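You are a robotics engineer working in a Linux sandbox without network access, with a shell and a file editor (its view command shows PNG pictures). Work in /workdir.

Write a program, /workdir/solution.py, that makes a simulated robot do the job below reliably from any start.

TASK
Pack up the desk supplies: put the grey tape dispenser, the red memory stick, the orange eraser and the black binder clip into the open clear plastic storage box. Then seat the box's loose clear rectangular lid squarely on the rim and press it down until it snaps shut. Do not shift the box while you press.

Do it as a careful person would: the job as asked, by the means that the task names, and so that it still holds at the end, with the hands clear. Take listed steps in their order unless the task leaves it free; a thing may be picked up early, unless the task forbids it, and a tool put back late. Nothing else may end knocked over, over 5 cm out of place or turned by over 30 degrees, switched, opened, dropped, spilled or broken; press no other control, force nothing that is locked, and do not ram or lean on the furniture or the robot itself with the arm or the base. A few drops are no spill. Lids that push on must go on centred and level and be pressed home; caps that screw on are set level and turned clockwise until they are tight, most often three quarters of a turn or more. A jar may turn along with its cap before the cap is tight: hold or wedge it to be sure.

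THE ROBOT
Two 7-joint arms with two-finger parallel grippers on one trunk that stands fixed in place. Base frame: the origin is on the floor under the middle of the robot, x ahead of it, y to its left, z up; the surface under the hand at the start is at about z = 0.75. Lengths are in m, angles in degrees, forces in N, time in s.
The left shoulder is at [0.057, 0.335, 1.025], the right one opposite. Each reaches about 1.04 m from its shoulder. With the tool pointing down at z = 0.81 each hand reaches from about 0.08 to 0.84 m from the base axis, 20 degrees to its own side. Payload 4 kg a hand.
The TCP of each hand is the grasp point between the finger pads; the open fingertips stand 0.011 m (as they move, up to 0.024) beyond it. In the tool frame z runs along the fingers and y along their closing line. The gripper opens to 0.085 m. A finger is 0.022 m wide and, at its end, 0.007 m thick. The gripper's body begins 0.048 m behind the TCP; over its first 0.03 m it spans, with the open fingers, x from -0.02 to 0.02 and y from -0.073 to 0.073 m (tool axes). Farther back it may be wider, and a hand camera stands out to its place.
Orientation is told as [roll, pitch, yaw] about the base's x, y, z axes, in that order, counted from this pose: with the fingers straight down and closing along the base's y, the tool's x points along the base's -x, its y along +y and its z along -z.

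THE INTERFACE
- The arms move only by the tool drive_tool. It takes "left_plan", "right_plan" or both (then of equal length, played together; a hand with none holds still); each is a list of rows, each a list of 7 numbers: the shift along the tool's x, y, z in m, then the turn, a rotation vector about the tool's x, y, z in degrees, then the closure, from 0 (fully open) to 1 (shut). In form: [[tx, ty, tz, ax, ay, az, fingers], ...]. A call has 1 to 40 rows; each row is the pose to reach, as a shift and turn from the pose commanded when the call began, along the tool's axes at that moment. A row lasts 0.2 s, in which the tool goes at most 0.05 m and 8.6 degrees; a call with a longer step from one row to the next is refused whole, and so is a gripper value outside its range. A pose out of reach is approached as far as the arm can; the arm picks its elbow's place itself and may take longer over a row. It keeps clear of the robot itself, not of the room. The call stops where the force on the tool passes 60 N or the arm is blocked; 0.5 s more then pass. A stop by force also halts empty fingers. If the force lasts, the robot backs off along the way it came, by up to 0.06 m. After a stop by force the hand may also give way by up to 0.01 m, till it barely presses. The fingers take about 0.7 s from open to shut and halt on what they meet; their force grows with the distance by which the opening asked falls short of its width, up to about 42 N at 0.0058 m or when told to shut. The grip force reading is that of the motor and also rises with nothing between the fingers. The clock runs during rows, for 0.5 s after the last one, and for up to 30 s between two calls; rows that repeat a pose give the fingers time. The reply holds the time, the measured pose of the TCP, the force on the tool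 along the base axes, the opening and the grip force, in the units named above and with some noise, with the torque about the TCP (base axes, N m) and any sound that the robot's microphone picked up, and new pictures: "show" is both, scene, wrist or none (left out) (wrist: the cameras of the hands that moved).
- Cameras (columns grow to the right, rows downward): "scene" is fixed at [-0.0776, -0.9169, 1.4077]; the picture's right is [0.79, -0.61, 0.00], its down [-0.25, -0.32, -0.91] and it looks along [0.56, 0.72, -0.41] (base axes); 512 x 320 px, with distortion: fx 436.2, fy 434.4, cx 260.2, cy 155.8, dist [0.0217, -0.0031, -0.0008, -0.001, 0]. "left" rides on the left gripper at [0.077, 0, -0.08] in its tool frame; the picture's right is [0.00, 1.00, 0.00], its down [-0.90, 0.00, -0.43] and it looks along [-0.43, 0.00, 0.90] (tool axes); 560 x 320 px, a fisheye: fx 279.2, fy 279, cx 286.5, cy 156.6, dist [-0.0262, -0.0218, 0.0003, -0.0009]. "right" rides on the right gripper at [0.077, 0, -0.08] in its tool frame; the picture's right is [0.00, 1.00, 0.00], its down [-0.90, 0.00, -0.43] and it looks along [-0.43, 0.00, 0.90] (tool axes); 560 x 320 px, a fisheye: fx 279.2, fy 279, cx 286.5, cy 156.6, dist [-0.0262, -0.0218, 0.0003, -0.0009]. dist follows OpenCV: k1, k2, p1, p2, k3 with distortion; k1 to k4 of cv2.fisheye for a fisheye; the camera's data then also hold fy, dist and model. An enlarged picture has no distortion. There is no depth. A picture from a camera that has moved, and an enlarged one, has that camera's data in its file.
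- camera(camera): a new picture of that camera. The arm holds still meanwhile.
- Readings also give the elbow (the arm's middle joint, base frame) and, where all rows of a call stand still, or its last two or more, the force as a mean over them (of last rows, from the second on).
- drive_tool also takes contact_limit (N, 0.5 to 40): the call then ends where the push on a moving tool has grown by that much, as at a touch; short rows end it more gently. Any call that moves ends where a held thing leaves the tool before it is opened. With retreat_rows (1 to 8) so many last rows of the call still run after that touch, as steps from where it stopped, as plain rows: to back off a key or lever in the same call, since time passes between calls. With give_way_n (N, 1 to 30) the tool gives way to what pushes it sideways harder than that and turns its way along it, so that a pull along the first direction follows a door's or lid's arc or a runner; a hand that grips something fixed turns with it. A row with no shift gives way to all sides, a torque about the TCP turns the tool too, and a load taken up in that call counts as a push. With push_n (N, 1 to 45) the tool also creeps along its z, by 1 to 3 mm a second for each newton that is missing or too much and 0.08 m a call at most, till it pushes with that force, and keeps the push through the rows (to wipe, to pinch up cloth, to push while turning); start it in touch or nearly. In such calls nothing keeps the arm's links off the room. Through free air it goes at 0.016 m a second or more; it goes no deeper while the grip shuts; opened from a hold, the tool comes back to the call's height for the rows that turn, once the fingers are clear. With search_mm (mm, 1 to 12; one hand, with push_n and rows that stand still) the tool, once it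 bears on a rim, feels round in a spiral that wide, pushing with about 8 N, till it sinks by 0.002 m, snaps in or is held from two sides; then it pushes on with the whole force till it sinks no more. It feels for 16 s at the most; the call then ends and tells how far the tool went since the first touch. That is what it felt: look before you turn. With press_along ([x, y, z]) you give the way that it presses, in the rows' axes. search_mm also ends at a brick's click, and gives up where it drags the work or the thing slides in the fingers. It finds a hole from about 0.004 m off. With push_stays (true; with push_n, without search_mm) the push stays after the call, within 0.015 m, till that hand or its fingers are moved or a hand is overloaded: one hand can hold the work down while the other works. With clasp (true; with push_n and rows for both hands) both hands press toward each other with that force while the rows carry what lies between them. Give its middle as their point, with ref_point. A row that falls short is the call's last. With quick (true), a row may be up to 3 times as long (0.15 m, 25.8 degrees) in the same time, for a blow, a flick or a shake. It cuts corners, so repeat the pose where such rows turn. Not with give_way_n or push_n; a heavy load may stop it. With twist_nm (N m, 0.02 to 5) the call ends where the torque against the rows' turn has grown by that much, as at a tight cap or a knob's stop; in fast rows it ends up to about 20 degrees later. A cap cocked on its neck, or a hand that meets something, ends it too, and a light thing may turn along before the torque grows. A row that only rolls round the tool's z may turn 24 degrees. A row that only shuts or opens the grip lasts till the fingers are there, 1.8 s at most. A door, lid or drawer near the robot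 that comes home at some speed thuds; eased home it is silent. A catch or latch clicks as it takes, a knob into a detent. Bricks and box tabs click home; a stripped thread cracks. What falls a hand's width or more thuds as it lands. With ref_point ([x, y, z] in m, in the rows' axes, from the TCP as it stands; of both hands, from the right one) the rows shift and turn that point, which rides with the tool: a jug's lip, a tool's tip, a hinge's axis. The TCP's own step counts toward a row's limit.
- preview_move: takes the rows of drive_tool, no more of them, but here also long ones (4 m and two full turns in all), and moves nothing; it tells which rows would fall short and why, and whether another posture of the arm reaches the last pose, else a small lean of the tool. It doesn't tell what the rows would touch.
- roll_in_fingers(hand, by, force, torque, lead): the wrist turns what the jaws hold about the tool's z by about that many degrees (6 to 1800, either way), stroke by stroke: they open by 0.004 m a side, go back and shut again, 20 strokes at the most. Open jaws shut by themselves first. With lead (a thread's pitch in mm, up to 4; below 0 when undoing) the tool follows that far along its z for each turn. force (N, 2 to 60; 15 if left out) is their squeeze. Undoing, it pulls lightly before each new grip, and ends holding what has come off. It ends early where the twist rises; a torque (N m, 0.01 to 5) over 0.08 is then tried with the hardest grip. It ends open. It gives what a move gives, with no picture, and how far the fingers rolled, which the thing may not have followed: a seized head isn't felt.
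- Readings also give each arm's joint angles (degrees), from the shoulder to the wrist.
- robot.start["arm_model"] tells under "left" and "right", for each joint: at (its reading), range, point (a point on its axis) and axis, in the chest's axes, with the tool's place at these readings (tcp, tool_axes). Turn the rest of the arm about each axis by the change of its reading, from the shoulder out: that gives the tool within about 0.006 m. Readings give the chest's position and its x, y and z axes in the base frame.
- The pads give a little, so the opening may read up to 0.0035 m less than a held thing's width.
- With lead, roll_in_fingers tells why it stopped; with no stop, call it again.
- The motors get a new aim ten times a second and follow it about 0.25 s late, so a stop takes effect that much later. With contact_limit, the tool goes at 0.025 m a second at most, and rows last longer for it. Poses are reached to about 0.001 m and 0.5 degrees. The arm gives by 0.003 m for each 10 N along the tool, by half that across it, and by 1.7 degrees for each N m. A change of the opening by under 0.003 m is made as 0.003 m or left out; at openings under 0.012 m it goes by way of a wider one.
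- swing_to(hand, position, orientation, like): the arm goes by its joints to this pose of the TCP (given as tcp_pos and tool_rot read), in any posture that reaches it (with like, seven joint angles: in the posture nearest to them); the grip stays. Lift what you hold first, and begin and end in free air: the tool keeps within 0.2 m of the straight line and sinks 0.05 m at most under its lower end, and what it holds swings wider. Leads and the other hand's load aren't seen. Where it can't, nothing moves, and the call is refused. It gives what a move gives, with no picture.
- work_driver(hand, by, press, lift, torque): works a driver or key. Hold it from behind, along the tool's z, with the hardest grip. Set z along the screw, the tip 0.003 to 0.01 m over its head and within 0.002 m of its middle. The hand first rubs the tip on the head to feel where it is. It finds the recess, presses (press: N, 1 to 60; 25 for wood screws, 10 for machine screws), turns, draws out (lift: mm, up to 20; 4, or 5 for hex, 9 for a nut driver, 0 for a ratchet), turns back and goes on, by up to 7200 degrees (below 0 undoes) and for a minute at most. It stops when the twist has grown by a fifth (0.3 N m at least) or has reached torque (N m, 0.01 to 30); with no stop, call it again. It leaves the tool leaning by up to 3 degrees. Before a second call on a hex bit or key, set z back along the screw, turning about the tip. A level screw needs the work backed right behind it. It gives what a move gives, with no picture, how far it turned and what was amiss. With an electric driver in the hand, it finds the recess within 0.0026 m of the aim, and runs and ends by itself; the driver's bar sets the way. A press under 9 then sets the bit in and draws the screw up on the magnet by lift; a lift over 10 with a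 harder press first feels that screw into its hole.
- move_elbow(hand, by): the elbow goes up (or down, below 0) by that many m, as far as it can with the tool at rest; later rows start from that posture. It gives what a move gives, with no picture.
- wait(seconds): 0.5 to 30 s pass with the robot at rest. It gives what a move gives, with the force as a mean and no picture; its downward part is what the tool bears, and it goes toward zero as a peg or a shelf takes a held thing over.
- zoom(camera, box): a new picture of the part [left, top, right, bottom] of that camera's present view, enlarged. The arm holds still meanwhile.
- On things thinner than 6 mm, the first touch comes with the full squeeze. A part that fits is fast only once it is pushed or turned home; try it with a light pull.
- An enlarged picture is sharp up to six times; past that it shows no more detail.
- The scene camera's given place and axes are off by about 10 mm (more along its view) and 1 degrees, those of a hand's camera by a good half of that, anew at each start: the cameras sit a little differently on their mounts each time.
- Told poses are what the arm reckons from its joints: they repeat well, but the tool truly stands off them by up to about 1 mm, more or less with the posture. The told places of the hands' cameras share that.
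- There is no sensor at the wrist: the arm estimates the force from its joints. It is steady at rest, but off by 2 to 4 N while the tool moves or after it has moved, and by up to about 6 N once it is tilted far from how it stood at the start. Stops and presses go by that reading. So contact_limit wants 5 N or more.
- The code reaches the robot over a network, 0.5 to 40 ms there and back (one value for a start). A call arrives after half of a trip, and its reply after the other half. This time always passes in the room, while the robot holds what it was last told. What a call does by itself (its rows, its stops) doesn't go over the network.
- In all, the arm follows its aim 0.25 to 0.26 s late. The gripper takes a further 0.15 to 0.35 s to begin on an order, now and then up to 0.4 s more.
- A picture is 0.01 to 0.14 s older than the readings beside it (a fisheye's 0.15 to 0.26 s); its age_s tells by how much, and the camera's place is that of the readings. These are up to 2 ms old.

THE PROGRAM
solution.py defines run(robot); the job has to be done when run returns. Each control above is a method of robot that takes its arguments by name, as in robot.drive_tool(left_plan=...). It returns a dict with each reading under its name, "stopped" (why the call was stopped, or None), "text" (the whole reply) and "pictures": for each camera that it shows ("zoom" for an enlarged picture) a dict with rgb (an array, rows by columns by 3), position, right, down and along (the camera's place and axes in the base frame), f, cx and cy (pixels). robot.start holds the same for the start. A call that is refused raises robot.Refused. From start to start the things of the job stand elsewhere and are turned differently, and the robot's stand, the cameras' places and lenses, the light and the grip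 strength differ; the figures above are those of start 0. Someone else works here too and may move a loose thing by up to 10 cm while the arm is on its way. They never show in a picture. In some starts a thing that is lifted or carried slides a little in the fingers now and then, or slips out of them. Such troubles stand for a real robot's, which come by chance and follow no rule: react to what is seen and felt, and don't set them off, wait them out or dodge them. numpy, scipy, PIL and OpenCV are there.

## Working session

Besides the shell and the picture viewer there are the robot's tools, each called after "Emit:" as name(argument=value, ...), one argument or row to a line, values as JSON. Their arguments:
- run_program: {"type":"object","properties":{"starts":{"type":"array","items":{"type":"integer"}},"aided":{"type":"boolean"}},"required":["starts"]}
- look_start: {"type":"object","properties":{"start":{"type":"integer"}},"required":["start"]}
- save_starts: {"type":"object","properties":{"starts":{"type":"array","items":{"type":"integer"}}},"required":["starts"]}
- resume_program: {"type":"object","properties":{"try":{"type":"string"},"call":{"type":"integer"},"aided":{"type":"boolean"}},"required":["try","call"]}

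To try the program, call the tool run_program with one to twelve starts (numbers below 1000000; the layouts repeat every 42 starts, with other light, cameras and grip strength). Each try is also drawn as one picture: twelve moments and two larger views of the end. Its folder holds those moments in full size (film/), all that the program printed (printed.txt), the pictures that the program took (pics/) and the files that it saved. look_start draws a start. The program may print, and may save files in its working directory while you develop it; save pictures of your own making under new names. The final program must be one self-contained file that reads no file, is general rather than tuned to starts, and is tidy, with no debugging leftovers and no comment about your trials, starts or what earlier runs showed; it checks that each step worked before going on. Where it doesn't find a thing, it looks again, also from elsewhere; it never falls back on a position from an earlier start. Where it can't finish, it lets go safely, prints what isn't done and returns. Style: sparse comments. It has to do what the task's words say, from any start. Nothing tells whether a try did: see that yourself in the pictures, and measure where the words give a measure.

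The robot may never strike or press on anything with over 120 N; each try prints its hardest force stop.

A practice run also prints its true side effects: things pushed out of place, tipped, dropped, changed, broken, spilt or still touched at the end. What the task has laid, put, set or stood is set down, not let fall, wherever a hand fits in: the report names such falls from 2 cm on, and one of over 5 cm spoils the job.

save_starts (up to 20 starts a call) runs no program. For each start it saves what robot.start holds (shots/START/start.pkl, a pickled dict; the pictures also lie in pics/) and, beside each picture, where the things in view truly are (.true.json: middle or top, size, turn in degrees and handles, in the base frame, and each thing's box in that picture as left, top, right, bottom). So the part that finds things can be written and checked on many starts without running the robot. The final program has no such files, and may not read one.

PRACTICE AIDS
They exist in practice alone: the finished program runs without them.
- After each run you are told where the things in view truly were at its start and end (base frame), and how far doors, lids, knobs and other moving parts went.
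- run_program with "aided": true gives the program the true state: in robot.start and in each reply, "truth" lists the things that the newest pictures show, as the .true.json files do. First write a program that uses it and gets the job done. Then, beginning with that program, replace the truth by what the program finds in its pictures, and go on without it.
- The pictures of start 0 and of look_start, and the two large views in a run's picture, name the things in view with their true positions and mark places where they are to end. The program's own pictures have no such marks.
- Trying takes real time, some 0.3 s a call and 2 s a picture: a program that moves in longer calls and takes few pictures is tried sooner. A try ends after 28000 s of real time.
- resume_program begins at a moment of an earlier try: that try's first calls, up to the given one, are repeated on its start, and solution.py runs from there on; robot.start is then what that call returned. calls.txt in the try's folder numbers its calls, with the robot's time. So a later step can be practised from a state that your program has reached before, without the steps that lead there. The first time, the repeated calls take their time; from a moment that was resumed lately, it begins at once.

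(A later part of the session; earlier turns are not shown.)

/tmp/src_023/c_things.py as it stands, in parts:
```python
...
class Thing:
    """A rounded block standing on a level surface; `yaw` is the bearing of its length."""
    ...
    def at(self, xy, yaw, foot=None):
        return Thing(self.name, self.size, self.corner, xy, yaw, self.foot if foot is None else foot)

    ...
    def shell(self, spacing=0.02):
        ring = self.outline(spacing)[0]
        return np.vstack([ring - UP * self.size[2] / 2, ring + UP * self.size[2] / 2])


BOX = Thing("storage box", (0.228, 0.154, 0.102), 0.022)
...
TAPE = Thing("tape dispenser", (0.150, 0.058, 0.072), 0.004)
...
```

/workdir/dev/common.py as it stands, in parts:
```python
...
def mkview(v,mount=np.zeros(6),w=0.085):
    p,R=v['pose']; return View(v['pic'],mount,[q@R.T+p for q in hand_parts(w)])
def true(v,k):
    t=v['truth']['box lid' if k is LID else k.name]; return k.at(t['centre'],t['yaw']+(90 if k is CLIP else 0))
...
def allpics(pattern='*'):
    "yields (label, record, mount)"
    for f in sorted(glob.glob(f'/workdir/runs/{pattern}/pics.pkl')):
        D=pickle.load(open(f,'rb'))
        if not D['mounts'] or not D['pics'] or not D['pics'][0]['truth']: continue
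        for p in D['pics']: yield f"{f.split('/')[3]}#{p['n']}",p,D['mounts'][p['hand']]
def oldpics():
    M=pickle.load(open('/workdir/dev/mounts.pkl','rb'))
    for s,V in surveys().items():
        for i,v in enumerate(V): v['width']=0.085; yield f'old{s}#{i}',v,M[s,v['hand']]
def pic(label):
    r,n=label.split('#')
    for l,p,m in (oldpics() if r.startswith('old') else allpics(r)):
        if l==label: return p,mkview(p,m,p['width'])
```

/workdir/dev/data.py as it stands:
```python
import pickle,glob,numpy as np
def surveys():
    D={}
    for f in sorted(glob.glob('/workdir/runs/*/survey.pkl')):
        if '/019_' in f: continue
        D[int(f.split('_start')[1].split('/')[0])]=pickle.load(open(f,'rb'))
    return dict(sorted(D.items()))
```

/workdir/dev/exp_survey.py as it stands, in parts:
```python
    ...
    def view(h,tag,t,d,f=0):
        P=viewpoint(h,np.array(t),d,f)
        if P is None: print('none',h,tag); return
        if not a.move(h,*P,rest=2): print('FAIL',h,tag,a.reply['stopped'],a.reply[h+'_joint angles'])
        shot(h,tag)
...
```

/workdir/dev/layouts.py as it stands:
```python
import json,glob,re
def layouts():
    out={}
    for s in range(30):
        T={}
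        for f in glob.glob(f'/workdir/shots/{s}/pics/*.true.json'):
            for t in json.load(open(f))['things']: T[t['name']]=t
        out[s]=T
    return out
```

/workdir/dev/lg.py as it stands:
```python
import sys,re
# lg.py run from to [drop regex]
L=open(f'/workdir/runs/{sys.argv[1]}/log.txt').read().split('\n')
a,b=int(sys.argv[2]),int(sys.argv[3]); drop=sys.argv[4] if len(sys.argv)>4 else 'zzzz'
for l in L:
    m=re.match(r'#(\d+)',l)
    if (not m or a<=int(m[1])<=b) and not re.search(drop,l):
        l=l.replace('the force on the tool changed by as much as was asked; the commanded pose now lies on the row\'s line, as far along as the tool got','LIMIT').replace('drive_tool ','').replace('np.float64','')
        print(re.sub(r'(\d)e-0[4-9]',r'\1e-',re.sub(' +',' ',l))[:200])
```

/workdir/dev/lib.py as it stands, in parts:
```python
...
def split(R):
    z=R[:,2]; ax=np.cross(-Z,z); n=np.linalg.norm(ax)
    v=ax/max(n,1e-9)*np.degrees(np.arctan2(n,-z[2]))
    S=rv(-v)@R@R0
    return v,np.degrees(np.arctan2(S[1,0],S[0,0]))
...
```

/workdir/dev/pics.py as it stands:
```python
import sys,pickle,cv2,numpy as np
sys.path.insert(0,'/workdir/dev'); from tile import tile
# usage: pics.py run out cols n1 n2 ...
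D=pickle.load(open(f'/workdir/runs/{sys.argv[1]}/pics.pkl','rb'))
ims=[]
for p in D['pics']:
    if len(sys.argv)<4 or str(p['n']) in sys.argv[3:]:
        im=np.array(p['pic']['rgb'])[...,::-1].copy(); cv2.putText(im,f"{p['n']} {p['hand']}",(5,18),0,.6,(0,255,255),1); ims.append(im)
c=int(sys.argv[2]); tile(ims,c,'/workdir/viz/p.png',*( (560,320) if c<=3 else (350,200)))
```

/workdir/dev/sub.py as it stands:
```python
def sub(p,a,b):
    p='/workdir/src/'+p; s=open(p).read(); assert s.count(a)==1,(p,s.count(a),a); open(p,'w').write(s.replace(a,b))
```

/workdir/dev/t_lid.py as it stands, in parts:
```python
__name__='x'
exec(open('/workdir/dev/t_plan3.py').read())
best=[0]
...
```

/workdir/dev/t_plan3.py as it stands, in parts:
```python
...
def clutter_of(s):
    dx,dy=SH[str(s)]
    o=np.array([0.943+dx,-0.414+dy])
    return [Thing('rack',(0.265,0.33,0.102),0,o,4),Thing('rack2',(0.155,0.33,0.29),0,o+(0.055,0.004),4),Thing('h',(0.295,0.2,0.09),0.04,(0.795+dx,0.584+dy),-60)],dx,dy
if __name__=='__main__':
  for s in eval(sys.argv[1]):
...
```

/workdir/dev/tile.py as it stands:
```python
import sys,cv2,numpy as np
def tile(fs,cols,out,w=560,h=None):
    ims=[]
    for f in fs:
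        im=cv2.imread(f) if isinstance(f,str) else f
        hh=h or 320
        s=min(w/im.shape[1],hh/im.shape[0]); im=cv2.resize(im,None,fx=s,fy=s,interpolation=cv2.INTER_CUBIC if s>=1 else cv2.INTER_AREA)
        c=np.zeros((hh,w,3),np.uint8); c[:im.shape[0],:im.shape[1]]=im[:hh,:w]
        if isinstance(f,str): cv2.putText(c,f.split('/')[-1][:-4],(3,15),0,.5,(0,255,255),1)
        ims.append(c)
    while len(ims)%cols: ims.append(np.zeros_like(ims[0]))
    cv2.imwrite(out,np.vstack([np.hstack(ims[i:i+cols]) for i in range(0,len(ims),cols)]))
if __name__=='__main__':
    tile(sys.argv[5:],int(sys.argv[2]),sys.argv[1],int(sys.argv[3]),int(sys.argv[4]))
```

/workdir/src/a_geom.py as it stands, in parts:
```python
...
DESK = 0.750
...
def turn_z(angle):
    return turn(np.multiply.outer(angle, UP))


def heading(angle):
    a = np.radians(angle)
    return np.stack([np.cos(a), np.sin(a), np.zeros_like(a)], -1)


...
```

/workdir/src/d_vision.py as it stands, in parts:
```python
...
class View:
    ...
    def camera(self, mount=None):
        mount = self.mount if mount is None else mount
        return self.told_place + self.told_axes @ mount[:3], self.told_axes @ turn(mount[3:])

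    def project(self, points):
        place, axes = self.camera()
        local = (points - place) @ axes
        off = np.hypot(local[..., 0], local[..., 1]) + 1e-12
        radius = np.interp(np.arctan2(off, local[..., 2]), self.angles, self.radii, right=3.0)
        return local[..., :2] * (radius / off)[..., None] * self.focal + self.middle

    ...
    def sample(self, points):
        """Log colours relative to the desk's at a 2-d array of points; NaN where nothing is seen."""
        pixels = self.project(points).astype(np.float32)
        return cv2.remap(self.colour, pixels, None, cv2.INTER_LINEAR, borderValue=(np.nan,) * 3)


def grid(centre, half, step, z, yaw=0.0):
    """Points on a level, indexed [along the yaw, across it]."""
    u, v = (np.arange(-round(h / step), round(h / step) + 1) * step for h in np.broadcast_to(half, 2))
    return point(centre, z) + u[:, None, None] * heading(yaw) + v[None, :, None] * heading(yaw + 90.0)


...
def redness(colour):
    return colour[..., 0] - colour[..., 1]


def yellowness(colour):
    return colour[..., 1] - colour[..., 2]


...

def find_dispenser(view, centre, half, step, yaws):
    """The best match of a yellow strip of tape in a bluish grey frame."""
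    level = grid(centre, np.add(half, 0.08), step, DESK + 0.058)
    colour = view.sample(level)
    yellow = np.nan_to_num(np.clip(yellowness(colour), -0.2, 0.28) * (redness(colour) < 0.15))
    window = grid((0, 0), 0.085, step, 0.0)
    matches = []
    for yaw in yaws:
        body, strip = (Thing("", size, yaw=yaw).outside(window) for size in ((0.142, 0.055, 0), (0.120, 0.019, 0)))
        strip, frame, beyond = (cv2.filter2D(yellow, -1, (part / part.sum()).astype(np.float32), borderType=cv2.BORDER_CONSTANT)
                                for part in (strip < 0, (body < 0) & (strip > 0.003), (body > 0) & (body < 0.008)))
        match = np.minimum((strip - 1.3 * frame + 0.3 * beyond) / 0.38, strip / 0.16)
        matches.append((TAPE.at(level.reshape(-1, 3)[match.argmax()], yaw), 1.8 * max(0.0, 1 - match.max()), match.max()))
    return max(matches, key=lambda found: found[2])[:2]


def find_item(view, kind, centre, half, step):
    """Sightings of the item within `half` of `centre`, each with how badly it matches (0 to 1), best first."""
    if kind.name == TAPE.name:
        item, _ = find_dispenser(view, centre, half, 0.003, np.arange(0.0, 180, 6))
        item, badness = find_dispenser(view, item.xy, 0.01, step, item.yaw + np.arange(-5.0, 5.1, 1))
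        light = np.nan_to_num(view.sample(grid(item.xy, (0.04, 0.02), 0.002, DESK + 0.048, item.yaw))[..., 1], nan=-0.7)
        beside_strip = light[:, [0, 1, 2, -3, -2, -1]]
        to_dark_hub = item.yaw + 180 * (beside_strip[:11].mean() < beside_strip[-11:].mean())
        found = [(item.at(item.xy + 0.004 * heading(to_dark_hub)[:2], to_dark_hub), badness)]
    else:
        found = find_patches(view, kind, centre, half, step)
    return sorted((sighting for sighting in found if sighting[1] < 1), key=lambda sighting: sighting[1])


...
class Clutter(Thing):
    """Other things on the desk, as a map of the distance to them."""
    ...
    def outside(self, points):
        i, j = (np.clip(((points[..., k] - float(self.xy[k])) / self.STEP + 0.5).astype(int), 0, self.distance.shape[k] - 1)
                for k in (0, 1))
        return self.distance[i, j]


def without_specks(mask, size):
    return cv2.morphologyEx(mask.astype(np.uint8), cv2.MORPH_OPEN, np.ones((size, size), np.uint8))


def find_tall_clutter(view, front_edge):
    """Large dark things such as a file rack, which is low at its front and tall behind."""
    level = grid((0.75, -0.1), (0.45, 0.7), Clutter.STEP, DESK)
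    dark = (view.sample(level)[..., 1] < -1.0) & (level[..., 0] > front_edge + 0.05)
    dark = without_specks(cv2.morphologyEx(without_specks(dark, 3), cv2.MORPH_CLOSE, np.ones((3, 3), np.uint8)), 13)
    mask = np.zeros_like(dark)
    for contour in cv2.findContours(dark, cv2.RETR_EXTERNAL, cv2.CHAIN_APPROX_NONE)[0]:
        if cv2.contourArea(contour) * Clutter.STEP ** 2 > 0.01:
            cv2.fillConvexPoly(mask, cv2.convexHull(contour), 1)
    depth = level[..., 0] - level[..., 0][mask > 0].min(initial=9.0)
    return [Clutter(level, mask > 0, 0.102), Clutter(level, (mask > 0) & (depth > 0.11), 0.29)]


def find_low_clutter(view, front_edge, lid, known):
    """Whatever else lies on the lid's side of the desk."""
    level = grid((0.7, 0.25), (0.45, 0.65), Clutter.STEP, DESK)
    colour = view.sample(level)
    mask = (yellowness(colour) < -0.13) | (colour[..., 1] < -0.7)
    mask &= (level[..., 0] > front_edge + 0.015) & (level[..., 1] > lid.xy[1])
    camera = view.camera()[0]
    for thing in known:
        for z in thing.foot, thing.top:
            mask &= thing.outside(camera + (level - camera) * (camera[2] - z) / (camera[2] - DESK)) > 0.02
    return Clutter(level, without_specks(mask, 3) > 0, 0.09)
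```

View /workdir/viz/p.png

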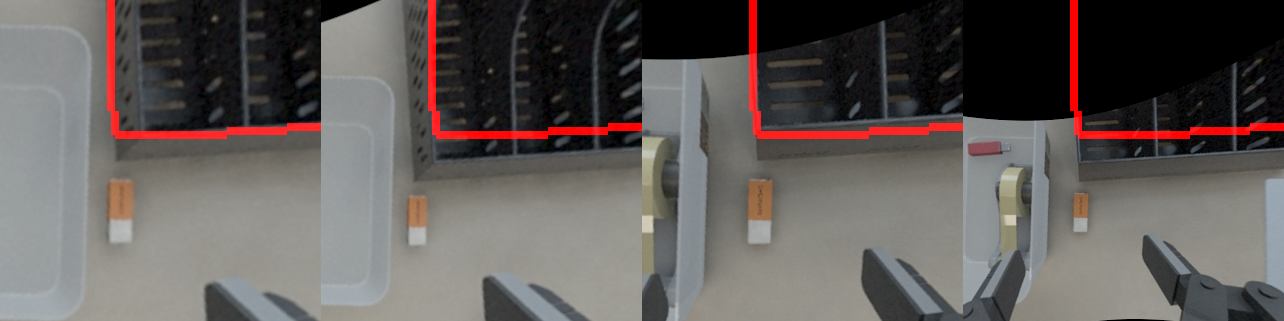

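```bash
cd /workdir; cat dev/t_rack.py | head -30; cat > /tmp/t.py <<'EOF'
exec(open('/workdir/dev/t_plan3.py').read().split("if __name__")[0])
def rackviews():
    for l,p,m in oldpics():
        pass
    seen={}
    for l,p,m in list(oldpics())+list(allpics('02[45]*'))+list(allpics('035*')):
        if p['hand']=='right': seen.setdefault(l.split('#')[0],[]).append((l,p,m))
    for r,v in seen.items(): yield r,int(r.split('start')[-1].replace('old','')),v
for r,s,V in rackviews():
    l,p,m=V[1]; v=mkview(p,m); cl,dx,dy=clutter_of(s%42); rack=cl[0]
    front=rack.centre-0.1325*heading(4.0)+0.08*heading(94.0)
    prof=np.nanmedian(v.sample(grid(front,(0.04,0.06),0.005,DESK,4.0))[...,1],1)
    print(f'{l:16s}',' '.join(f'{x:4.1f}' for x in prof))
EOF
python /tmp/t.py 2>&1 | tail -50
```

```text
exec(open('/workdir/dev/common.py').read())
import pickle
D=surveys(); M=pickle.load(open('/workdir/dev/mounts.pkl','rb'))
out=[]
for s,k,h in ((0,2,'right'),(0,-1,'left'),(5,2,'right')):
    V=[v for v in D[s] if v['hand']==h]
    v=mkview(V[k],M[s,h]); rgb=np.array(V[k]['pic']['rgb'])
    # plane through left wall
    o=np.array([0.943,-0.414,0])+0.165*heading(94.0)-0.125*heading(4.0)
    u,z=np.meshgrid(np.arange(-0.1,0.35,0.001),np.arange(1.1,0.72,-0.001))
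    P=o+u[...,None]*heading(4.0)+z[...,None]*UP
    im=cv2.remap(rgb,v.project(P).astype(np.float32),None,cv2.INTER_LINEAR)
    im=np.clip((im[...,::-1]/255.)**0.5*255,0,255).astype(np.uint8).copy()
    for a in np.arange(-0.1,0.35,0.05): cv2.line(im,(int(round((a+0.1)*1000)),0),(int(round((a+0.1)*1000)),380),(0,255,255) if abs(a)<1e-6 else (0,120,0),1)
    for a in np.arange(0.75,1.1,0.05): cv2.line(im,(0,int(round((1.1-a)*1000))),(450,int(round((1.1-a)*1000))),(0,120,0),1)
    out.append(im)
cv2.imwrite('/workdir/viz/rack.png',np.hstack(out))
/tmp/t.py:12: RuntimeWarning: All-NaN slice encountered
  prof=np.nanmedian(v.sample(grid(front,(0.04,0.06),0.005,DESK,4.0))[...,1],1)
old0#9           -0.2 -0.2 -0.3 -0.4 -0.4 -0.5 -0.5 -0.6 -0.7 -0.7 -0.7 -0.8 -0.9 -2.7 -2.7 -2.2 -1.8
old1#9           -0.2 -0.2 -0.3 -0.3 -0.4 -0.4 -0.5 -0.6 -1.0 -1.0 -1.0 -1.0 -1.0 -1.0 -1.1 -1.2 -1.3
old2#9           -0.2 -0.3 -0.3 -0.3 -0.4 -0.5 -0.6 -0.7 -0.9 -0.8 -0.8 -0.9 -0.9 -1.0 -2.5 -1.6 -1.6
old3#9           -0.2 -0.2 -0.2 -0.3 -0.3 -0.4 -0.4 -0.5 -0.6 -0.6 -0.6 -0.9 -1.1 -2.7 -2.5 -2.0 -1.7
old4#9           -0.1 -0.2 -0.2 -0.2 -0.3 -0.4 -0.4 -0.5 -0.8 -0.8 -0.8 -0.9 -0.9 -1.0 -1.0 -2.2 -1.6
old5#9           -0.2 -0.2 -0.3 -0.3 -0.4 -0.4 -0.5 -0.6 -0.9 -0.9 -0.9 -1.2 -1.6 -1.7 -1.9 -1.5 -1.1
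old6#9           -0.0 -0.1 -0.1 -0.2 -0.2 -0.3 -0.4 -0.4 -0.5 -0.6 -0.6 -0.6 -0.6 -2.8 -2.7 -2.5 -1.9
old7#9           -0.1 -0.1 -0.2 -0.2 -0.3 -0.3 -0.4 -0.5 -0.6  nan  nan  nan  nan  nan  nan  nan  nan
old8#9           -0.1 -0.1 -0.1 -0.2 -0.2 -0.3 -0.3 -0.4 -0.4 -0.7 -1.6 -2.8 -2.8 -2.8 -2.6 -2.4 -2.6
old9#9           -0.1 -0.2 -0.2 -0.3 -0.3 -0.4 -0.5 -0.6 -0.8 -0.8 -0.8 -0.8 -1.0 -1.5 -2.4 -1.7 -1.4
old10#9          -0.1 -0.2 -0.2 -0.3 -0.3 -0.4 -0.5 -0.6 -0.7 -0.8 -0.8 -0.8 -0.9 -1.1 -2.6 -2.2 -1.7
old11#9          -0.6 -0.8 -0.5 -0.4 -0.3 -0.4 -0.4 -0.5 -0.6 -0.6 -0.6 -0.6 -2.7 -2.8 -2.7 -2.1 -1.8
024_start0#31     nan  nan  nan  nan  nan  nan  nan  nan  nan  nan  nan  nan  nan  nan  nan  nan  nan
025_start0#19    -0.2 -0.2 -0.2 -0.3 -0.3 -0.4 -0.5 -0.5 -0.6 -0.5 -0.7 -1.3 -2.5 -2.4 -2.4 -2.4 -2.2
025_start1#19    -0.2 -0.2 -0.3 -0.3 -0.4 -0.5 -0.5 -0.6 -0.8 -0.9 -0.8 -0.8 -0.8 -1.8 -2.3 -2.0 -1.8
025_start3#19    -0.1 -0.1 -0.2 -0.2 -0.3 -0.3 -0.4 -0.4 -0.5 -0.5 -0.5 -0.8 -2.3 -2.3 -2.3 -2.4 -2.3
025_start4#19    -0.2 -0.2 -0.3 -0.3 -0.4 -0.4 -0.5 -0.6 -0.8 -0.9 -0.8 -0.8 -0.8 -1.8 -2.4 -2.2 -2.0
025_start8#19    -0.1 -0.1 -0.2 -0.2 -0.3 -0.3 -0.4 -0.4 -0.5 -0.5 -0.9 -2.4 -2.6 -2.6 -2.3 -2.3 -2.3
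035_start10#19   -0.2 -0.2 -0.3 -0.4 -0.4 -0.5 -0.6 -0.6 -0.8 -0.9 -0.9 -0.9 -1.0 -1.4 -2.5 -2.1 -2.0
035_start11#19   -0.6 -0.5 -0.5 -0.3 -0.4 -0.4 -0.4 -0.4 -0.6 -0.6 -0.8 -2.8 -2.7 -2.7 -2.6 -2.5 -2.4
035_start2#19    -0.2 -0.3 -0.3 -0.4 -0.4 -0.5 -0.6 -0.6 -0.8 -0.9 -0.9 -0.9 -0.9 -1.3 -1.8 -1.8 -1.8
035_start4#19    -0.2 -0.2 -0.3 -0.4 -0.4 -0.4 -0.5 -0.6 -0.8 -0.9 -0.8 -0.8 -0.8 -2.1 -2.2 -2.1 -2.1
035_start5#19    -0.2 -0.2 -0.2 -0.3 -0.3 -0.4 -0.4 -0.5 -0.6 -0.7 -1.0 -2.6 -2.4 -2.4 -2.5 -2.2 -2.1
035_start6#19    -0.0 -0.1 -0.1 -0.2 -0.2 -0.2 -0.3 -0.3 -0.4 -0.4 -0.6 -2.1 -2.3 -2.3 -2.1 -1.9 -2.1
035_start7#19    -0.0 -0.1 -0.1 -0.2 -0.2 -0.3 -0.3 -0.4 -0.4 -0.7 -0.7 -0.6 -0.8 -1.3 -2.7 -2.4 -2.1
035_start9#19    -0.2 -0.2 -0.3 -0.4 -0.4 -0.5 -0.6 -0.7 -0.8 -1.0 -0.9 -0.9 -1.0 -1.1 -2.3 -1.7 -1.9
```

```bash
cd /workdir; cat > /tmp/ed.py <<'EOF'
from sub import sub
sub('d_vision.py','''    """Large dark things such as a file rack, which is low at its front and tall behind."""
''','''    """Large dark things such as a file rack, which is low at its front and tall behind.

    Its front face mirrors the desk, so the dark patch begins only at that face's upper edge."""
''')
sub('d_vision.py','''    mask = np.zeros_like(dark)
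    for contour in cv2.findContours(dark, cv2.RETR_EXTERNAL, cv2.CHAIN_APPROX_NONE)[0]:
        if cv2.contourArea(contour) * Clutter.STEP ** 2 > 0.01:
            cv2.fillConvexPoly(mask, cv2.convexHull(contour), 1)
    depth = level[..., 0] - level[..., 0][mask > 0].min(initial=9.0)
    return [Clutter(level, mask > 0, 0.102), Clutter(level, (mask > 0) & (depth > 0.11), 0.29)]
''','''    mask, camera = np.zeros_like(dark), view.camera()[0] - level[0, 0]
    for contour in cv2.findContours(dark, cv2.RETR_EXTERNAL, cv2.CHAIN_APPROX_NONE)[0]:
        if cv2.contourArea(contour) * Clutter.STEP ** 2 > 0.01:
            nearer = contour - (contour - camera[0] / Clutter.STEP) * (0, front_height / camera[2])
            cv2.fillConvexPoly(mask, cv2.convexHull(np.vstack([contour, np.rint(nearer).astype(np.int32)])), 1)
    depth = level[..., 0] - level[..., 0][mask > 0].min(initial=9.0)
    return [Clutter(level, mask > 0, front_height), Clutter(level, (mask > 0) & (depth > 0.11), back_height)]
''')
sub('d_vision.py','def find_tall_clutter(view, front_edge):','def find_tall_clutter(view, front_edge, front_height=0.102, back_height=0.29):')
EOF
PYTHONPATH=dev python /tmp/ed.py; cat > dev/t_rack2.py <<'EOF'
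exec(open('/workdir/dev/t_plan3.py').read().split("if __name__")[0])
seen={}
for l,p,m in list(oldpics())+[x for pat in sys.argv[1:] for x in allpics(pat)]:
    if p['hand']=='right': seen.setdefault(l.split('#')[0],[]).append((l,p,m))
for r,V in seen.items():
    s=int(r.split('start')[-1].replace('old',''))%42
    l,p,m=V[1]; v=mkview(p,m); cl,dx,dy=clutter_of(s); rack=cl[0]
    got=find_tall_clutter(v,0.48+dx)[0]
    pts=[rack.centre+a*heading(4.0)+b*heading(94.0) for a,b in ((-0.1325,0.165),(-0.1325,0.1),(-0.1325,0),(-0.1325,-0.1),(-0.08,0.165),(0,0.165))]
    print(f'{l:16s}',(got.outside(np.array(pts))*1000).round().astype(int),v.camera()[0].round(2))
EOF
python dev/t_rack2.py '025*' '035*'
```

```text
old0#9           [1000 1000 1000 1000 1000 1000] [ 0.73 -0.1   1.12]
old1#9           [1000 1000 1000 1000 1000 1000] [ 0.75 -0.13  1.11]
old2#9           [ -4 -16  28 128  -4   4] [ 0.76 -0.04  1.12]
old3#9           [1000 1000 1000 1000 1000 1000] [ 0.74 -0.1   1.12]
old4#9           [1000 1000 1000 1000 1000 1000] [ 0.75 -0.07  1.13]
old5#9           [1000 1000 1000 1000 1000 1000] [ 0.71 -0.05  1.12]
old6#9           [1000 1000 1000 1000 1000 1000] [ 0.74 -0.04  1.12]
old7#9           [1000 1000 1000 1000 1000 1000] [ 0.73 -0.11  1.13]
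old8#9           [ -4  -8  -4  96 -12  -4] [ 0.77 -0.1   1.12]
old9#9           [  4  -4  60 160  -8   4] [ 0.78 -0.11  1.12]
old10#9          [ -4  -8  56 156  -8   4] [ 0.78 -0.14  1.11]
old11#9          [  4  -4  28 128  -8   4] [ 0.74 -0.11  1.12]
025_start0#19    [23 -4 -8 -8 16 24] [ 0.75 -0.15  1.21]
025_start1#19    [ -4  -8 -12 -12  -4  16] [ 0.76 -0.15  1.2 ]
025_start3#19    [25  4 -4 -4 24 28] [ 0.76 -0.15  1.21]
025_start4#19    [25 -4 -8 -8 -4  8] [ 0.76 -0.15  1.22]
025_start8#19    [  4  -4  -8 -11  -8  -4] [ 0.75 -0.15  1.21]
035_start10#19   [ -4  -8 -12 -12  -8   4] [ 0.76 -0.15  1.21]
035_start11#19   [  4  -4  -8 -12  -8  -4] [ 0.75 -0.16  1.21]
035_start2#19    [16 -4 -8 -8 12 16] [ 0.76 -0.15  1.22]
035_start4#19    [ 28  -4 -12  -8  23  28] [ 0.76 -0.15  1.22]
035_start5#19    [ 25   4  -8 -12  24  32] [ 0.76 -0.15  1.21]
035_start6#19    [18  4 -4 -8 12 12] [ 0.76 -0.15  1.21]
035_start7#19    [ 4 -4 -8 -8 -8 -8] [ 0.76 -0.15  1.22]
035_start9#19    [30 -4 -8 -8 24 32] [ 0.76 -0.15  1.21]
```

```bash
cd /workdir; cat > /tmp/ed.py <<'EOF'
s=open('src/d_vision.py').read()
i,j=s.index('def find_tall_clutter('),s.index('def find_low_clutter(')
s=s[:i]+'''def find_tall_clutter(view, front_edge, front_height=0.102, back_height=0.29):
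    """Large dark things such as a file rack, which is low at its front and tall behind.

    Its walls mirror the desk, so the dark patch may begin only at their upper edges."""
    level = grid((0.75, -0.1), (0.45, 0.7), Clutter.STEP, DESK)
    light, camera = view.sample(level)[..., 1], view.camera()[0] - level[0, 0]
    dark = (light < -1.0) & (level[..., 0] > front_edge + 0.05)
    dark = without_specks(cv2.morphologyEx(without_specks(dark, 3), cv2.MORPH_CLOSE, np.ones((3, 3), np.uint8)), 13)
    mask = np.zeros_like(dark)
    for contour in cv2.findContours(dark, cv2.RETR_EXTERNAL, cv2.CHAIN_APPROX_NONE)[0]:
        if cv2.contourArea(contour) * Clutter.STEP ** 2 > 0.01:
            nearer = np.rint(contour - (contour - camera[1::-1] / Clutter.STEP) * front_height / camera[2]).astype(np.int32)
            walls = cv2.fillConvexPoly(np.zeros_like(dark), cv2.convexHull(np.vstack([contour, nearer])), 1) & (light < -0.4)
            cv2.fillConvexPoly(mask, cv2.convexHull(cv2.findNonZero(without_specks(walls, 5))), 1)
    depth = level[..., 0] - level[..., 0][mask > 0].min(initial=9.0)
    return [Clutter(level, mask > 0, front_height), Clutter(level, (mask > 0) & (depth > 0.11), back_height)]


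'''+s[j:]
open('src/d_vision.py','w').write(s)
EOF
python /tmp/ed.py;  python dev/t_rack2.py '025*' '035*' | grep -v old
```

```text
025_start0#19    [  4  -4  -4   4 -16  -8] [ 0.75 -0.15  1.21]
025_start1#19    [ -4  -8  -8   4 -20  -4] [ 0.76 -0.15  1.2 ]
025_start3#19    [ 8  4  4  8 -8 -4] [ 0.76 -0.15  1.21]
025_start4#19    [  4  -4  -8   4 -18  -9] [ 0.76 -0.15  1.22]
025_start8#19    [  4  -4  -4  -4 -24 -24] [ 0.75 -0.15  1.21]
035_start10#19   [ -4  -8  -8   4 -28 -16] [ 0.76 -0.15  1.21]
035_start11#19   [  4  -4  -4  -4 -25 -24] [ 0.75 -0.16  1.21]
035_start2#19    [ 4 -4 -8  4 -8 -4] [ 0.76 -0.15  1.22]
035_start4#19    [ 4 -4 -8  4 -9 -4] [ 0.76 -0.15  1.22]
035_start5#19    [ 8  4 -4 -4 -8  4] [ 0.76 -0.15  1.21]
035_start6#19    [12  8  4  4 -8 -8] [ 0.76 -0.15  1.21]
035_start7#19    [  4  -4  -4   8 -22 -28] [ 0.76 -0.15  1.22]
035_start9#19    [ 4 -4 -8  4 -8  4] [ 0.76 -0.15  1.21]
```

```bash
cd /workdir; python dev/lg.py 035_start5 0 50 'TRUE' | cut -c1-170;  python dev/lg.py 035_start6 0 130 'TRUE' | grep -E "survey|calib|binder" | cut -c1-170; python dev/pics.py 035_start5 2 17 19 30 31 32 
```

```text
#14 t32 calibrated left <lid 0.819,0.219,90 err -0.5,-0.5,-0.0> 0.8409 [4.18 -2.8 -9.15 0.0735 -0.122 -0.229]
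#27 t52 calibrated right <storag 0.859,0.190,1 err 138.0,229.2,32.9> 0.0849 [22 8.25 2.87 1.27 -2.54 -0.0677]
#39 t69 calibrated right <storag 0.720,-0.040,148 err -0.8,-0.6,0.4> 0.8325 [2.67 -0.153 3.75 -0.38 0.702 -0.271]
#39 t69 survey 0
#39 t69 survey 1 <memory 0.576,0.313,50 err -0.5,-0.3,0.1>
#39 t69 survey 1 <eraser 0.528,-0.000,64 err -1.4,-2.0,1.3>
#39 t69 survey 3 <binder 0.639,0.130,-46 err -1.2,0.2,1.0>
#39 t69 front edge 0.4840
#47 t85 close look tape dispenser <tape d 0.697,-0.256,127 err -1.7,0.6,-1.0> 0.5005
#49 t87 close look tape dispenser <tape d 0.698,-0.257,127 err -1.1,-0.2,-1.0> 0.3716
#49 t87 plan tape dispenser right 0 0.0162 0.0063 [0.69 5.94 0.09 0 0.54 0.11 -0 0.37 -0.05 -0.15 0.36 -0]

#14 t33 calibrated left <lid 0.820,0.271,90 err 0.4,0.6,-0.2> 0.8295 [0.171 3.24 -1.89 0.308 0.086 0.35]
#27 t53 calibrated right <storag 0.758,-0.032,144 err 1.2,0.4,-0.1> 0.8514 [-2.81 -4.41 1.79 0.245 0.314 0.0815]
#27 t53 survey 0
#27 t53 survey 1 <memory 0.512,0.345,20 err 1.3,1.0,-0.2>
#27 t53 survey 1 <eraser 0.581,-0.210,156 err 0.8,0.3,-1.0>
#27 t53 survey 2 <binder 0.567,0.486,-163 err -0.5,-2.0,-1.6>
#124 t251 close look binder clip <binder 0.565,0.488,-163 err -1.5,-0.1,-2.4> 0.3109
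#124 t251 plan binder clip left 0 0.0128 0.0079 [0.73 5.27 -1.05 -0.02 0 -0.19 -0.2 89.6 -10.9 -28 0.12 -0]
#126 t254 pre-grasp <binder 0.570,0.488,-162 err 2.7,0.0,-0.8> 0.2070
#129 t262 gripped 0.0326 0.0320 <binder 0.565,0.488,-163 err -0.5,-0.1,0.6>
```

View /workdir/viz/p.png

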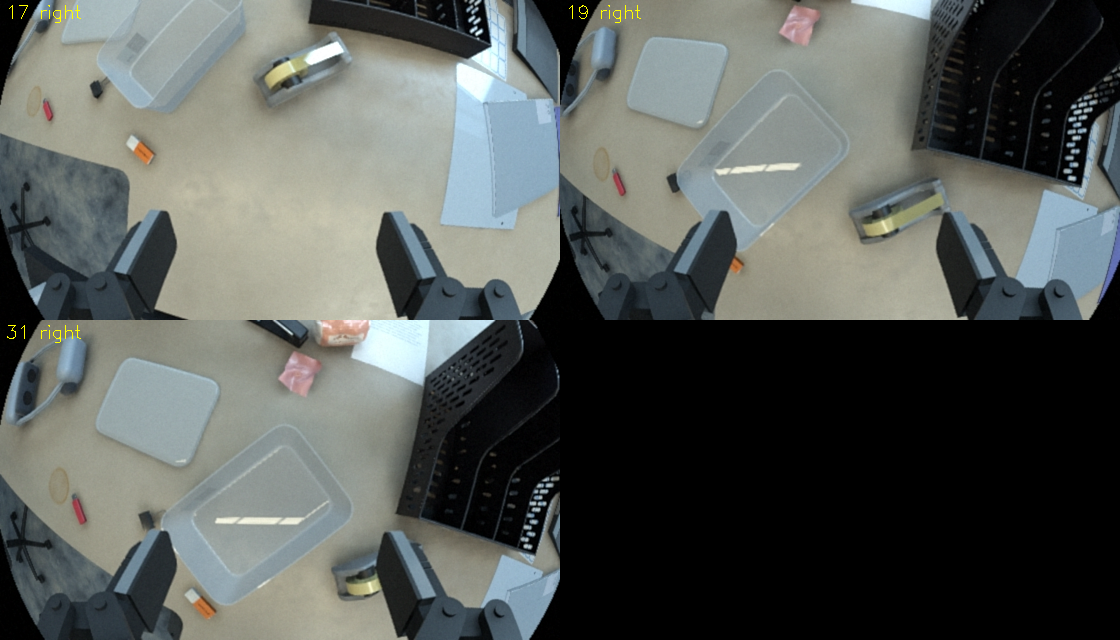

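```bash
cd /workdir; python - <<'EOF'
exec(open('/workdir/dev/common.py').read())
ims=[]
for lab in ('035_start5#47','035_start5#49','035_start6#17','035_start6#19'):
    p,v=pic(lab); im=np.array(p['pic']['rgb'])[...,::-1].copy(); cv2.putText(im,lab,(5,18),0,.6,(0,255,255),1); ims.append(im)
    t=true(p,TAPE); print(lab,find_dispenser(v,t.xy,0.02,0.002,t.yaw+np.arange(-4.,5))[1])
tile(ims,2,'/workdir/viz/p.png',560,320)
EOF
cat dev/t_reg.py
```

```text
035_start5#47 0.5012642
035_start5#49 0.37452927
035_start6#17 1.2243187
035_start6#19 1.7999799
exec(open('/workdir/dev/common.py').read())
import itertools
np.set_printoptions(suppress=True,linewidth=200,precision=2)
kinds=[k for k in (CLIP,ERASER,STICK,TAPE) if k.name[0] in sys.argv[1]]
src=itertools.chain(oldpics(),allpics()) if len(sys.argv)<3 else allpics(sys.argv[2])
R={k.name:[] for k in kinds}; F={k.name:[] for k in kinds}
for lab,p,m in src:
    v=None; cam=np.array(p['pic']['position'])
    if cam[2]>1.1 or p['width']<0.08: continue
    for k in kinds:
        t=p['truth'].get(k.name)
        if not t or not 0.7<t['centre'][2]<0.8: continue
        T=true(p,k); v=v or mkview(p,m,p['width'])
        aim=v.on_level(v.middle[None],DESK)[0]
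        if np.linalg.norm(T.xy-aim[:2])>0.09:
            f=[x for x in find_item(v,k,aim,0.14,0.001) if np.linalg.norm(x[0].xy-T.xy)>0.05] if k is not TAPE else []
            if f: F[k.name].append((round(f[0][1],2),lab))
            continue
        if np.isnan(v.sample(grid(T.xy,T.size[:2]/2+0.003,0.004,T.top,T.yaw))).mean()>0.02: continue
        f=find_item(v,k,T.xy,0.14,0.001)
        if not f: print('MISS',k.name,lab); continue
        I,b=f[0]; e=turn_z(-T.yaw)@(I.centre-T.centre)*1000; e[2]=wrap(I.yaw-T.yaw)
        if b>0.5 or abs(e[0])>5 or abs(e[1])>4 or abs(e[2])>10: print('BAD',k.name,lab,e,round(b,2),'inbox' if true(p,BOX).outside(T.centre)<0 else '')
        else: R[k.name].append((*e,b))
for k,r in R.items():
    r=np.array(r); print(k,len(r),'mean',r.mean(0),'sd',r.std(0),'max',abs(r).max(0),'false',sorted(F[k])[:5])
```

View /workdir/viz/p.png

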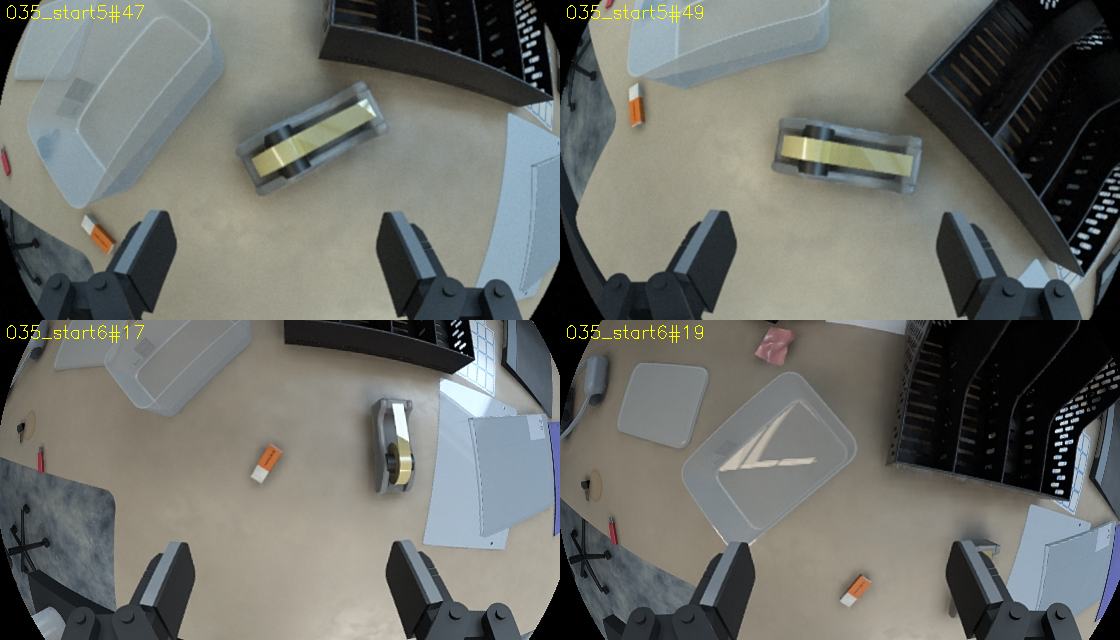

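```bash
cd /workdir; cat > dev/t_tape.py <<'EOF'
exec(open('/workdir/dev/common.py').read())
import itertools
np.set_printoptions(suppress=True,linewidth=200,precision=2)
close=[];surv=[];false=[]
for lab,p,m in itertools.chain(oldpics(),allpics('02[45]*'),allpics('03[5-9]*')):
    if 'tape dispenser' not in p['truth']: continue
    cam=np.array(p['pic']['position']); n=int(lab.split('#')[1])
    if p['width']<0.08: continue
    T=true(p,TAPE); z=p['truth'][TAPE.name]['centre'][2]
    if z>0.8: continue
    far=cam[2]>1.17
    if not far and (np.linalg.norm(T.xy-cam[:2])>0.12 or cam[2]<1.0): continue
    v=mkview(p,m,p['width'])
    vis=np.isnan(v.sample(grid(T.xy,T.size[:2]/2,0.004,T.top-0.02,T.yaw))).mean()<0.1
    if vis and (not far or np.linalg.norm(T.xy-cam[:2])<0.36):
        I,b=find_dispenser(v,T.xy,0.012,0.002,T.yaw+np.arange(-4.,5))
        (surv if far else close).append((round(float(b),2),lab,'in' if true(p,BOX).outside(T.centre)<0 else ''))
    if far:
        v.colour[cv2.dilate(cv2.fillConvexPoly(np.zeros(v.colour.shape[:2],np.uint8),cv2.convexHull(v.project(T.shell()@turn_z(T.yaw).T+T.centre).astype(np.int32)),1),np.ones((5,5),np.uint8))>0]=np.nan
        I,b=find_dispenser(v,cam,(0.3,0.42),0.003,np.arange(0.,180,12)); false.append((round(float(b),2),lab,I.xy.round(2).tolist()))
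print('close',len(close),np.percentile([c[0] for c in close],(10,50,90)),sorted(close)[-8:])
print('survey',len(surv),np.percentile([c[0] for c in surv],(10,50,90)),sorted(surv)[-8:])
print('false',len(false),sorted(false)[:6])
EOF
time OMP_NUM_THREADS=1 python dev/t_tape.py
```

```text
close 155 [0.11 0.25 0.42] [(0.48, '035_start10#232', 'in'), (0.5, '035_start2#126', 'in'), (0.5, '035_start5#47', ''), (0.53, '025_start1#73', 'in'), (0.53, '035_start9#110', 'in'), (0.57, '035_start5#109', 'in'), (0.58, '025_start1#89', 'in'), (1.76, '035_start6#231', 'in')]
survey 27 [0.26 0.46 1.17] [(0.65, '035_start5#19', ''), (0.69, '035_start9#17', ''), (0.85, '025_start3#19', ''), (1.04, '035_start5#17', ''), (1.16, '035_start5#29', ''), (1.19, '035_start6#35', ''), (1.23, '035_start6#17', ''), (1.32, '035_start6#45', '')]
false 118 [(1.31, '035_start5#31', [0.79, -0.35]), (1.32, '035_start9#23', [0.84, -0.34]), (1.35, '035_start5#19', [0.8, -0.39]), (1.36, 'old9#10', [0.84, -0.31]), (1.37, 'old4#10', [0.85, -0.37]), (1.37, 'old5#10', [0.8, -0.44])]
real	0m28.197s
user	0m28.022s
sys	0m0.164s
```

```bash
cd /workdir; cat > /tmp/ed.py <<'EOF'
s=open('src/d_vision.py').read()
i,j=s.index('def find_dispenser('),s.index('def find_item(')
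s=s[:i]+'''def find_dispenser(view, centre, half, step, yaws):
    """The best match of a yellow strip of tape, part of which may glare white, in a bluish grey frame."""
    level = grid(centre, np.add(half, 0.08), step, DESK + 0.058)
    colour = view.sample(level)
    yellow = np.nan_to_num(np.clip(yellowness(colour), -0.2, 0.28) * (redness(colour) < 0.15))
    tape = np.where(colour[..., 2] > 0.4, np.float32(0.2), yellow)
    window = grid((0, 0), 0.085, step, 0.0)
    matches = []
    for yaw in yaws:
        body, strip = (Thing("", size, yaw=yaw).outside(window) for size in ((0.142, 0.055, 0), (0.120, 0.019, 0)))
        parts = ((tape, strip < 0), (yellow.clip(0), strip < 0),
                 (np.maximum(yellow, tape - 0.2), (body < 0) & (strip > 0.003)), (yellow, (body > 0) & (body < 0.008)))
        strip, tint, frame, beyond = (cv2.filter2D(image, -1, (part / part.sum()).astype(np.float32), borderType=cv2.BORDER_CONSTANT)
                                      for image, part in parts)
        match = np.minimum.reduce([(strip - 1.3 * frame + 0.3 * beyond) / 0.38, strip / 0.16, tint / 0.12])
        matches.append((TAPE.at(level.reshape(-1, 3)[match.argmax()], yaw), match.max()))
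    item, match = max(matches, key=lambda found: found[1])
    return item, max(0.0, 0.8 - match) / 0.5


'''+s[j:]
open('src/d_vision.py','w').write(s)
EOF
cp src/d_vision.py /tmp/d_vision.bak; python /tmp/ed.py;  OMP_NUM_THREADS=1 python dev/t_tape.py; OMP_NUM_THREADS=1 python dev/t_reg.py t
```

```text
close 155 [0.   0.   0.04] [(0.1, '035_start5#127', 'in'), (0.15, '035_start2#126', 'in'), (0.15, '035_start5#47', ''), (0.18, '025_start1#73', 'in'), (0.18, '035_start9#110', 'in'), (0.2, '025_start1#89', 'in'), (0.24, '035_start5#109', 'in'), (1.55, '035_start6#231', 'in')]
survey 27 [0.   0.1  0.34] [(0.27, '035_start5#29', ''), (0.29, 'old9#1', ''), (0.31, '035_start6#35', ''), (0.32, '035_start5#19', ''), (0.32, '035_start6#17', ''), (0.36, '035_start9#17', ''), (0.48, '025_start3#19', ''), (0.51, '035_start6#45', '')]
false 118 [(1.05, '035_start5#31', [0.79, -0.35]), (1.05, '035_start9#17', [0.82, -0.52]), (1.06, '035_start9#23', [0.84, -0.34]), (1.09, '035_start5#17', [0.77, -0.51]), (1.1, '035_start5#19', [0.8, -0.39]), (1.11, '025_start4#17', [0.82, -0.51])]
BAD tape dispenser 022_start2#108 [1.47 6.6  0.  ] 0.0 inbox
BAD tape dispenser 023_start3#130 [-0.2   4.05  0.  ] 0.0 inbox
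BAD tape dispenser 024_start0#3 [12.52  3.52  0.  ] 0.0 
tape dispenser 112 mean [-0.39  0.2   0.11  0.  ] sd [1.46 1.19 0.56 0.01] max [4.84 3.07 2.   0.14] false []
```

```bash
cd /workdir; cp src/d_vision.py /tmp/d_new.py; cp /tmp/d_vision.bak src/d_vision.py; OMP_NUM_THREADS=1 python dev/t_reg.py t | tail -7; cp /tmp/d_new.py src/d_vision.py;  OMP_NUM_THREADS=1 python dev/t_reg.py bem '035*'
```

```text
BAD tape dispenser 022_start2#108 [1.47 6.6  0.  ] 0.22 inbox
BAD tape dispenser 023_start3#31 [ 6.22 -0.32 -1.  ] 0.82 
BAD tape dispenser 023_start3#130 [-0.2   4.05  0.  ] 0.34 inbox
BAD tape dispenser 024_start0#3 [11.7   2.88 -1.  ] 0.16 
BAD tape dispenser 035_start5#47 [ 2.42  1.16 -1.  ] 0.5 
tape dispenser 110 mean [-0.42  0.2   0.12  0.2 ] sd [1.42 1.2  0.55 0.08] max [3.75 3.07 2.   0.4 ] false []
BAD binder clip 035_start4#107 [-0.92  1.5   1.98] 0.58 
MISS memory stick 035_start7#120
MISS binder clip 035_start9#141
MISS binder clip 035_start9#145
MISS binder clip 035_start9#149
binder clip 29 mean [ 0.88 -0.27 -0.03  0.2 ] sd [2.3  1.12 1.45 0.08] max [4.84 3.01 4.29 0.32] false [(np.float64(0.7), '035_start4#88'), (np.float64(0.71), '035_start6#121'), (np.float64(0.89), '035_start7#60'), (np.float64(0.91), '035_start6#105')]
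eraser 46 mean [-0.18  0.2   0.13  0.08] sd [0.77 0.89 0.83 0.03] max [2.54 2.99 3.29 0.24] false []
memory stick 41 mean [0.41 0.03 0.19 0.08] sd [0.95 0.86 0.51 0.08] max [2.39 1.65 1.79 0.38] false []
```

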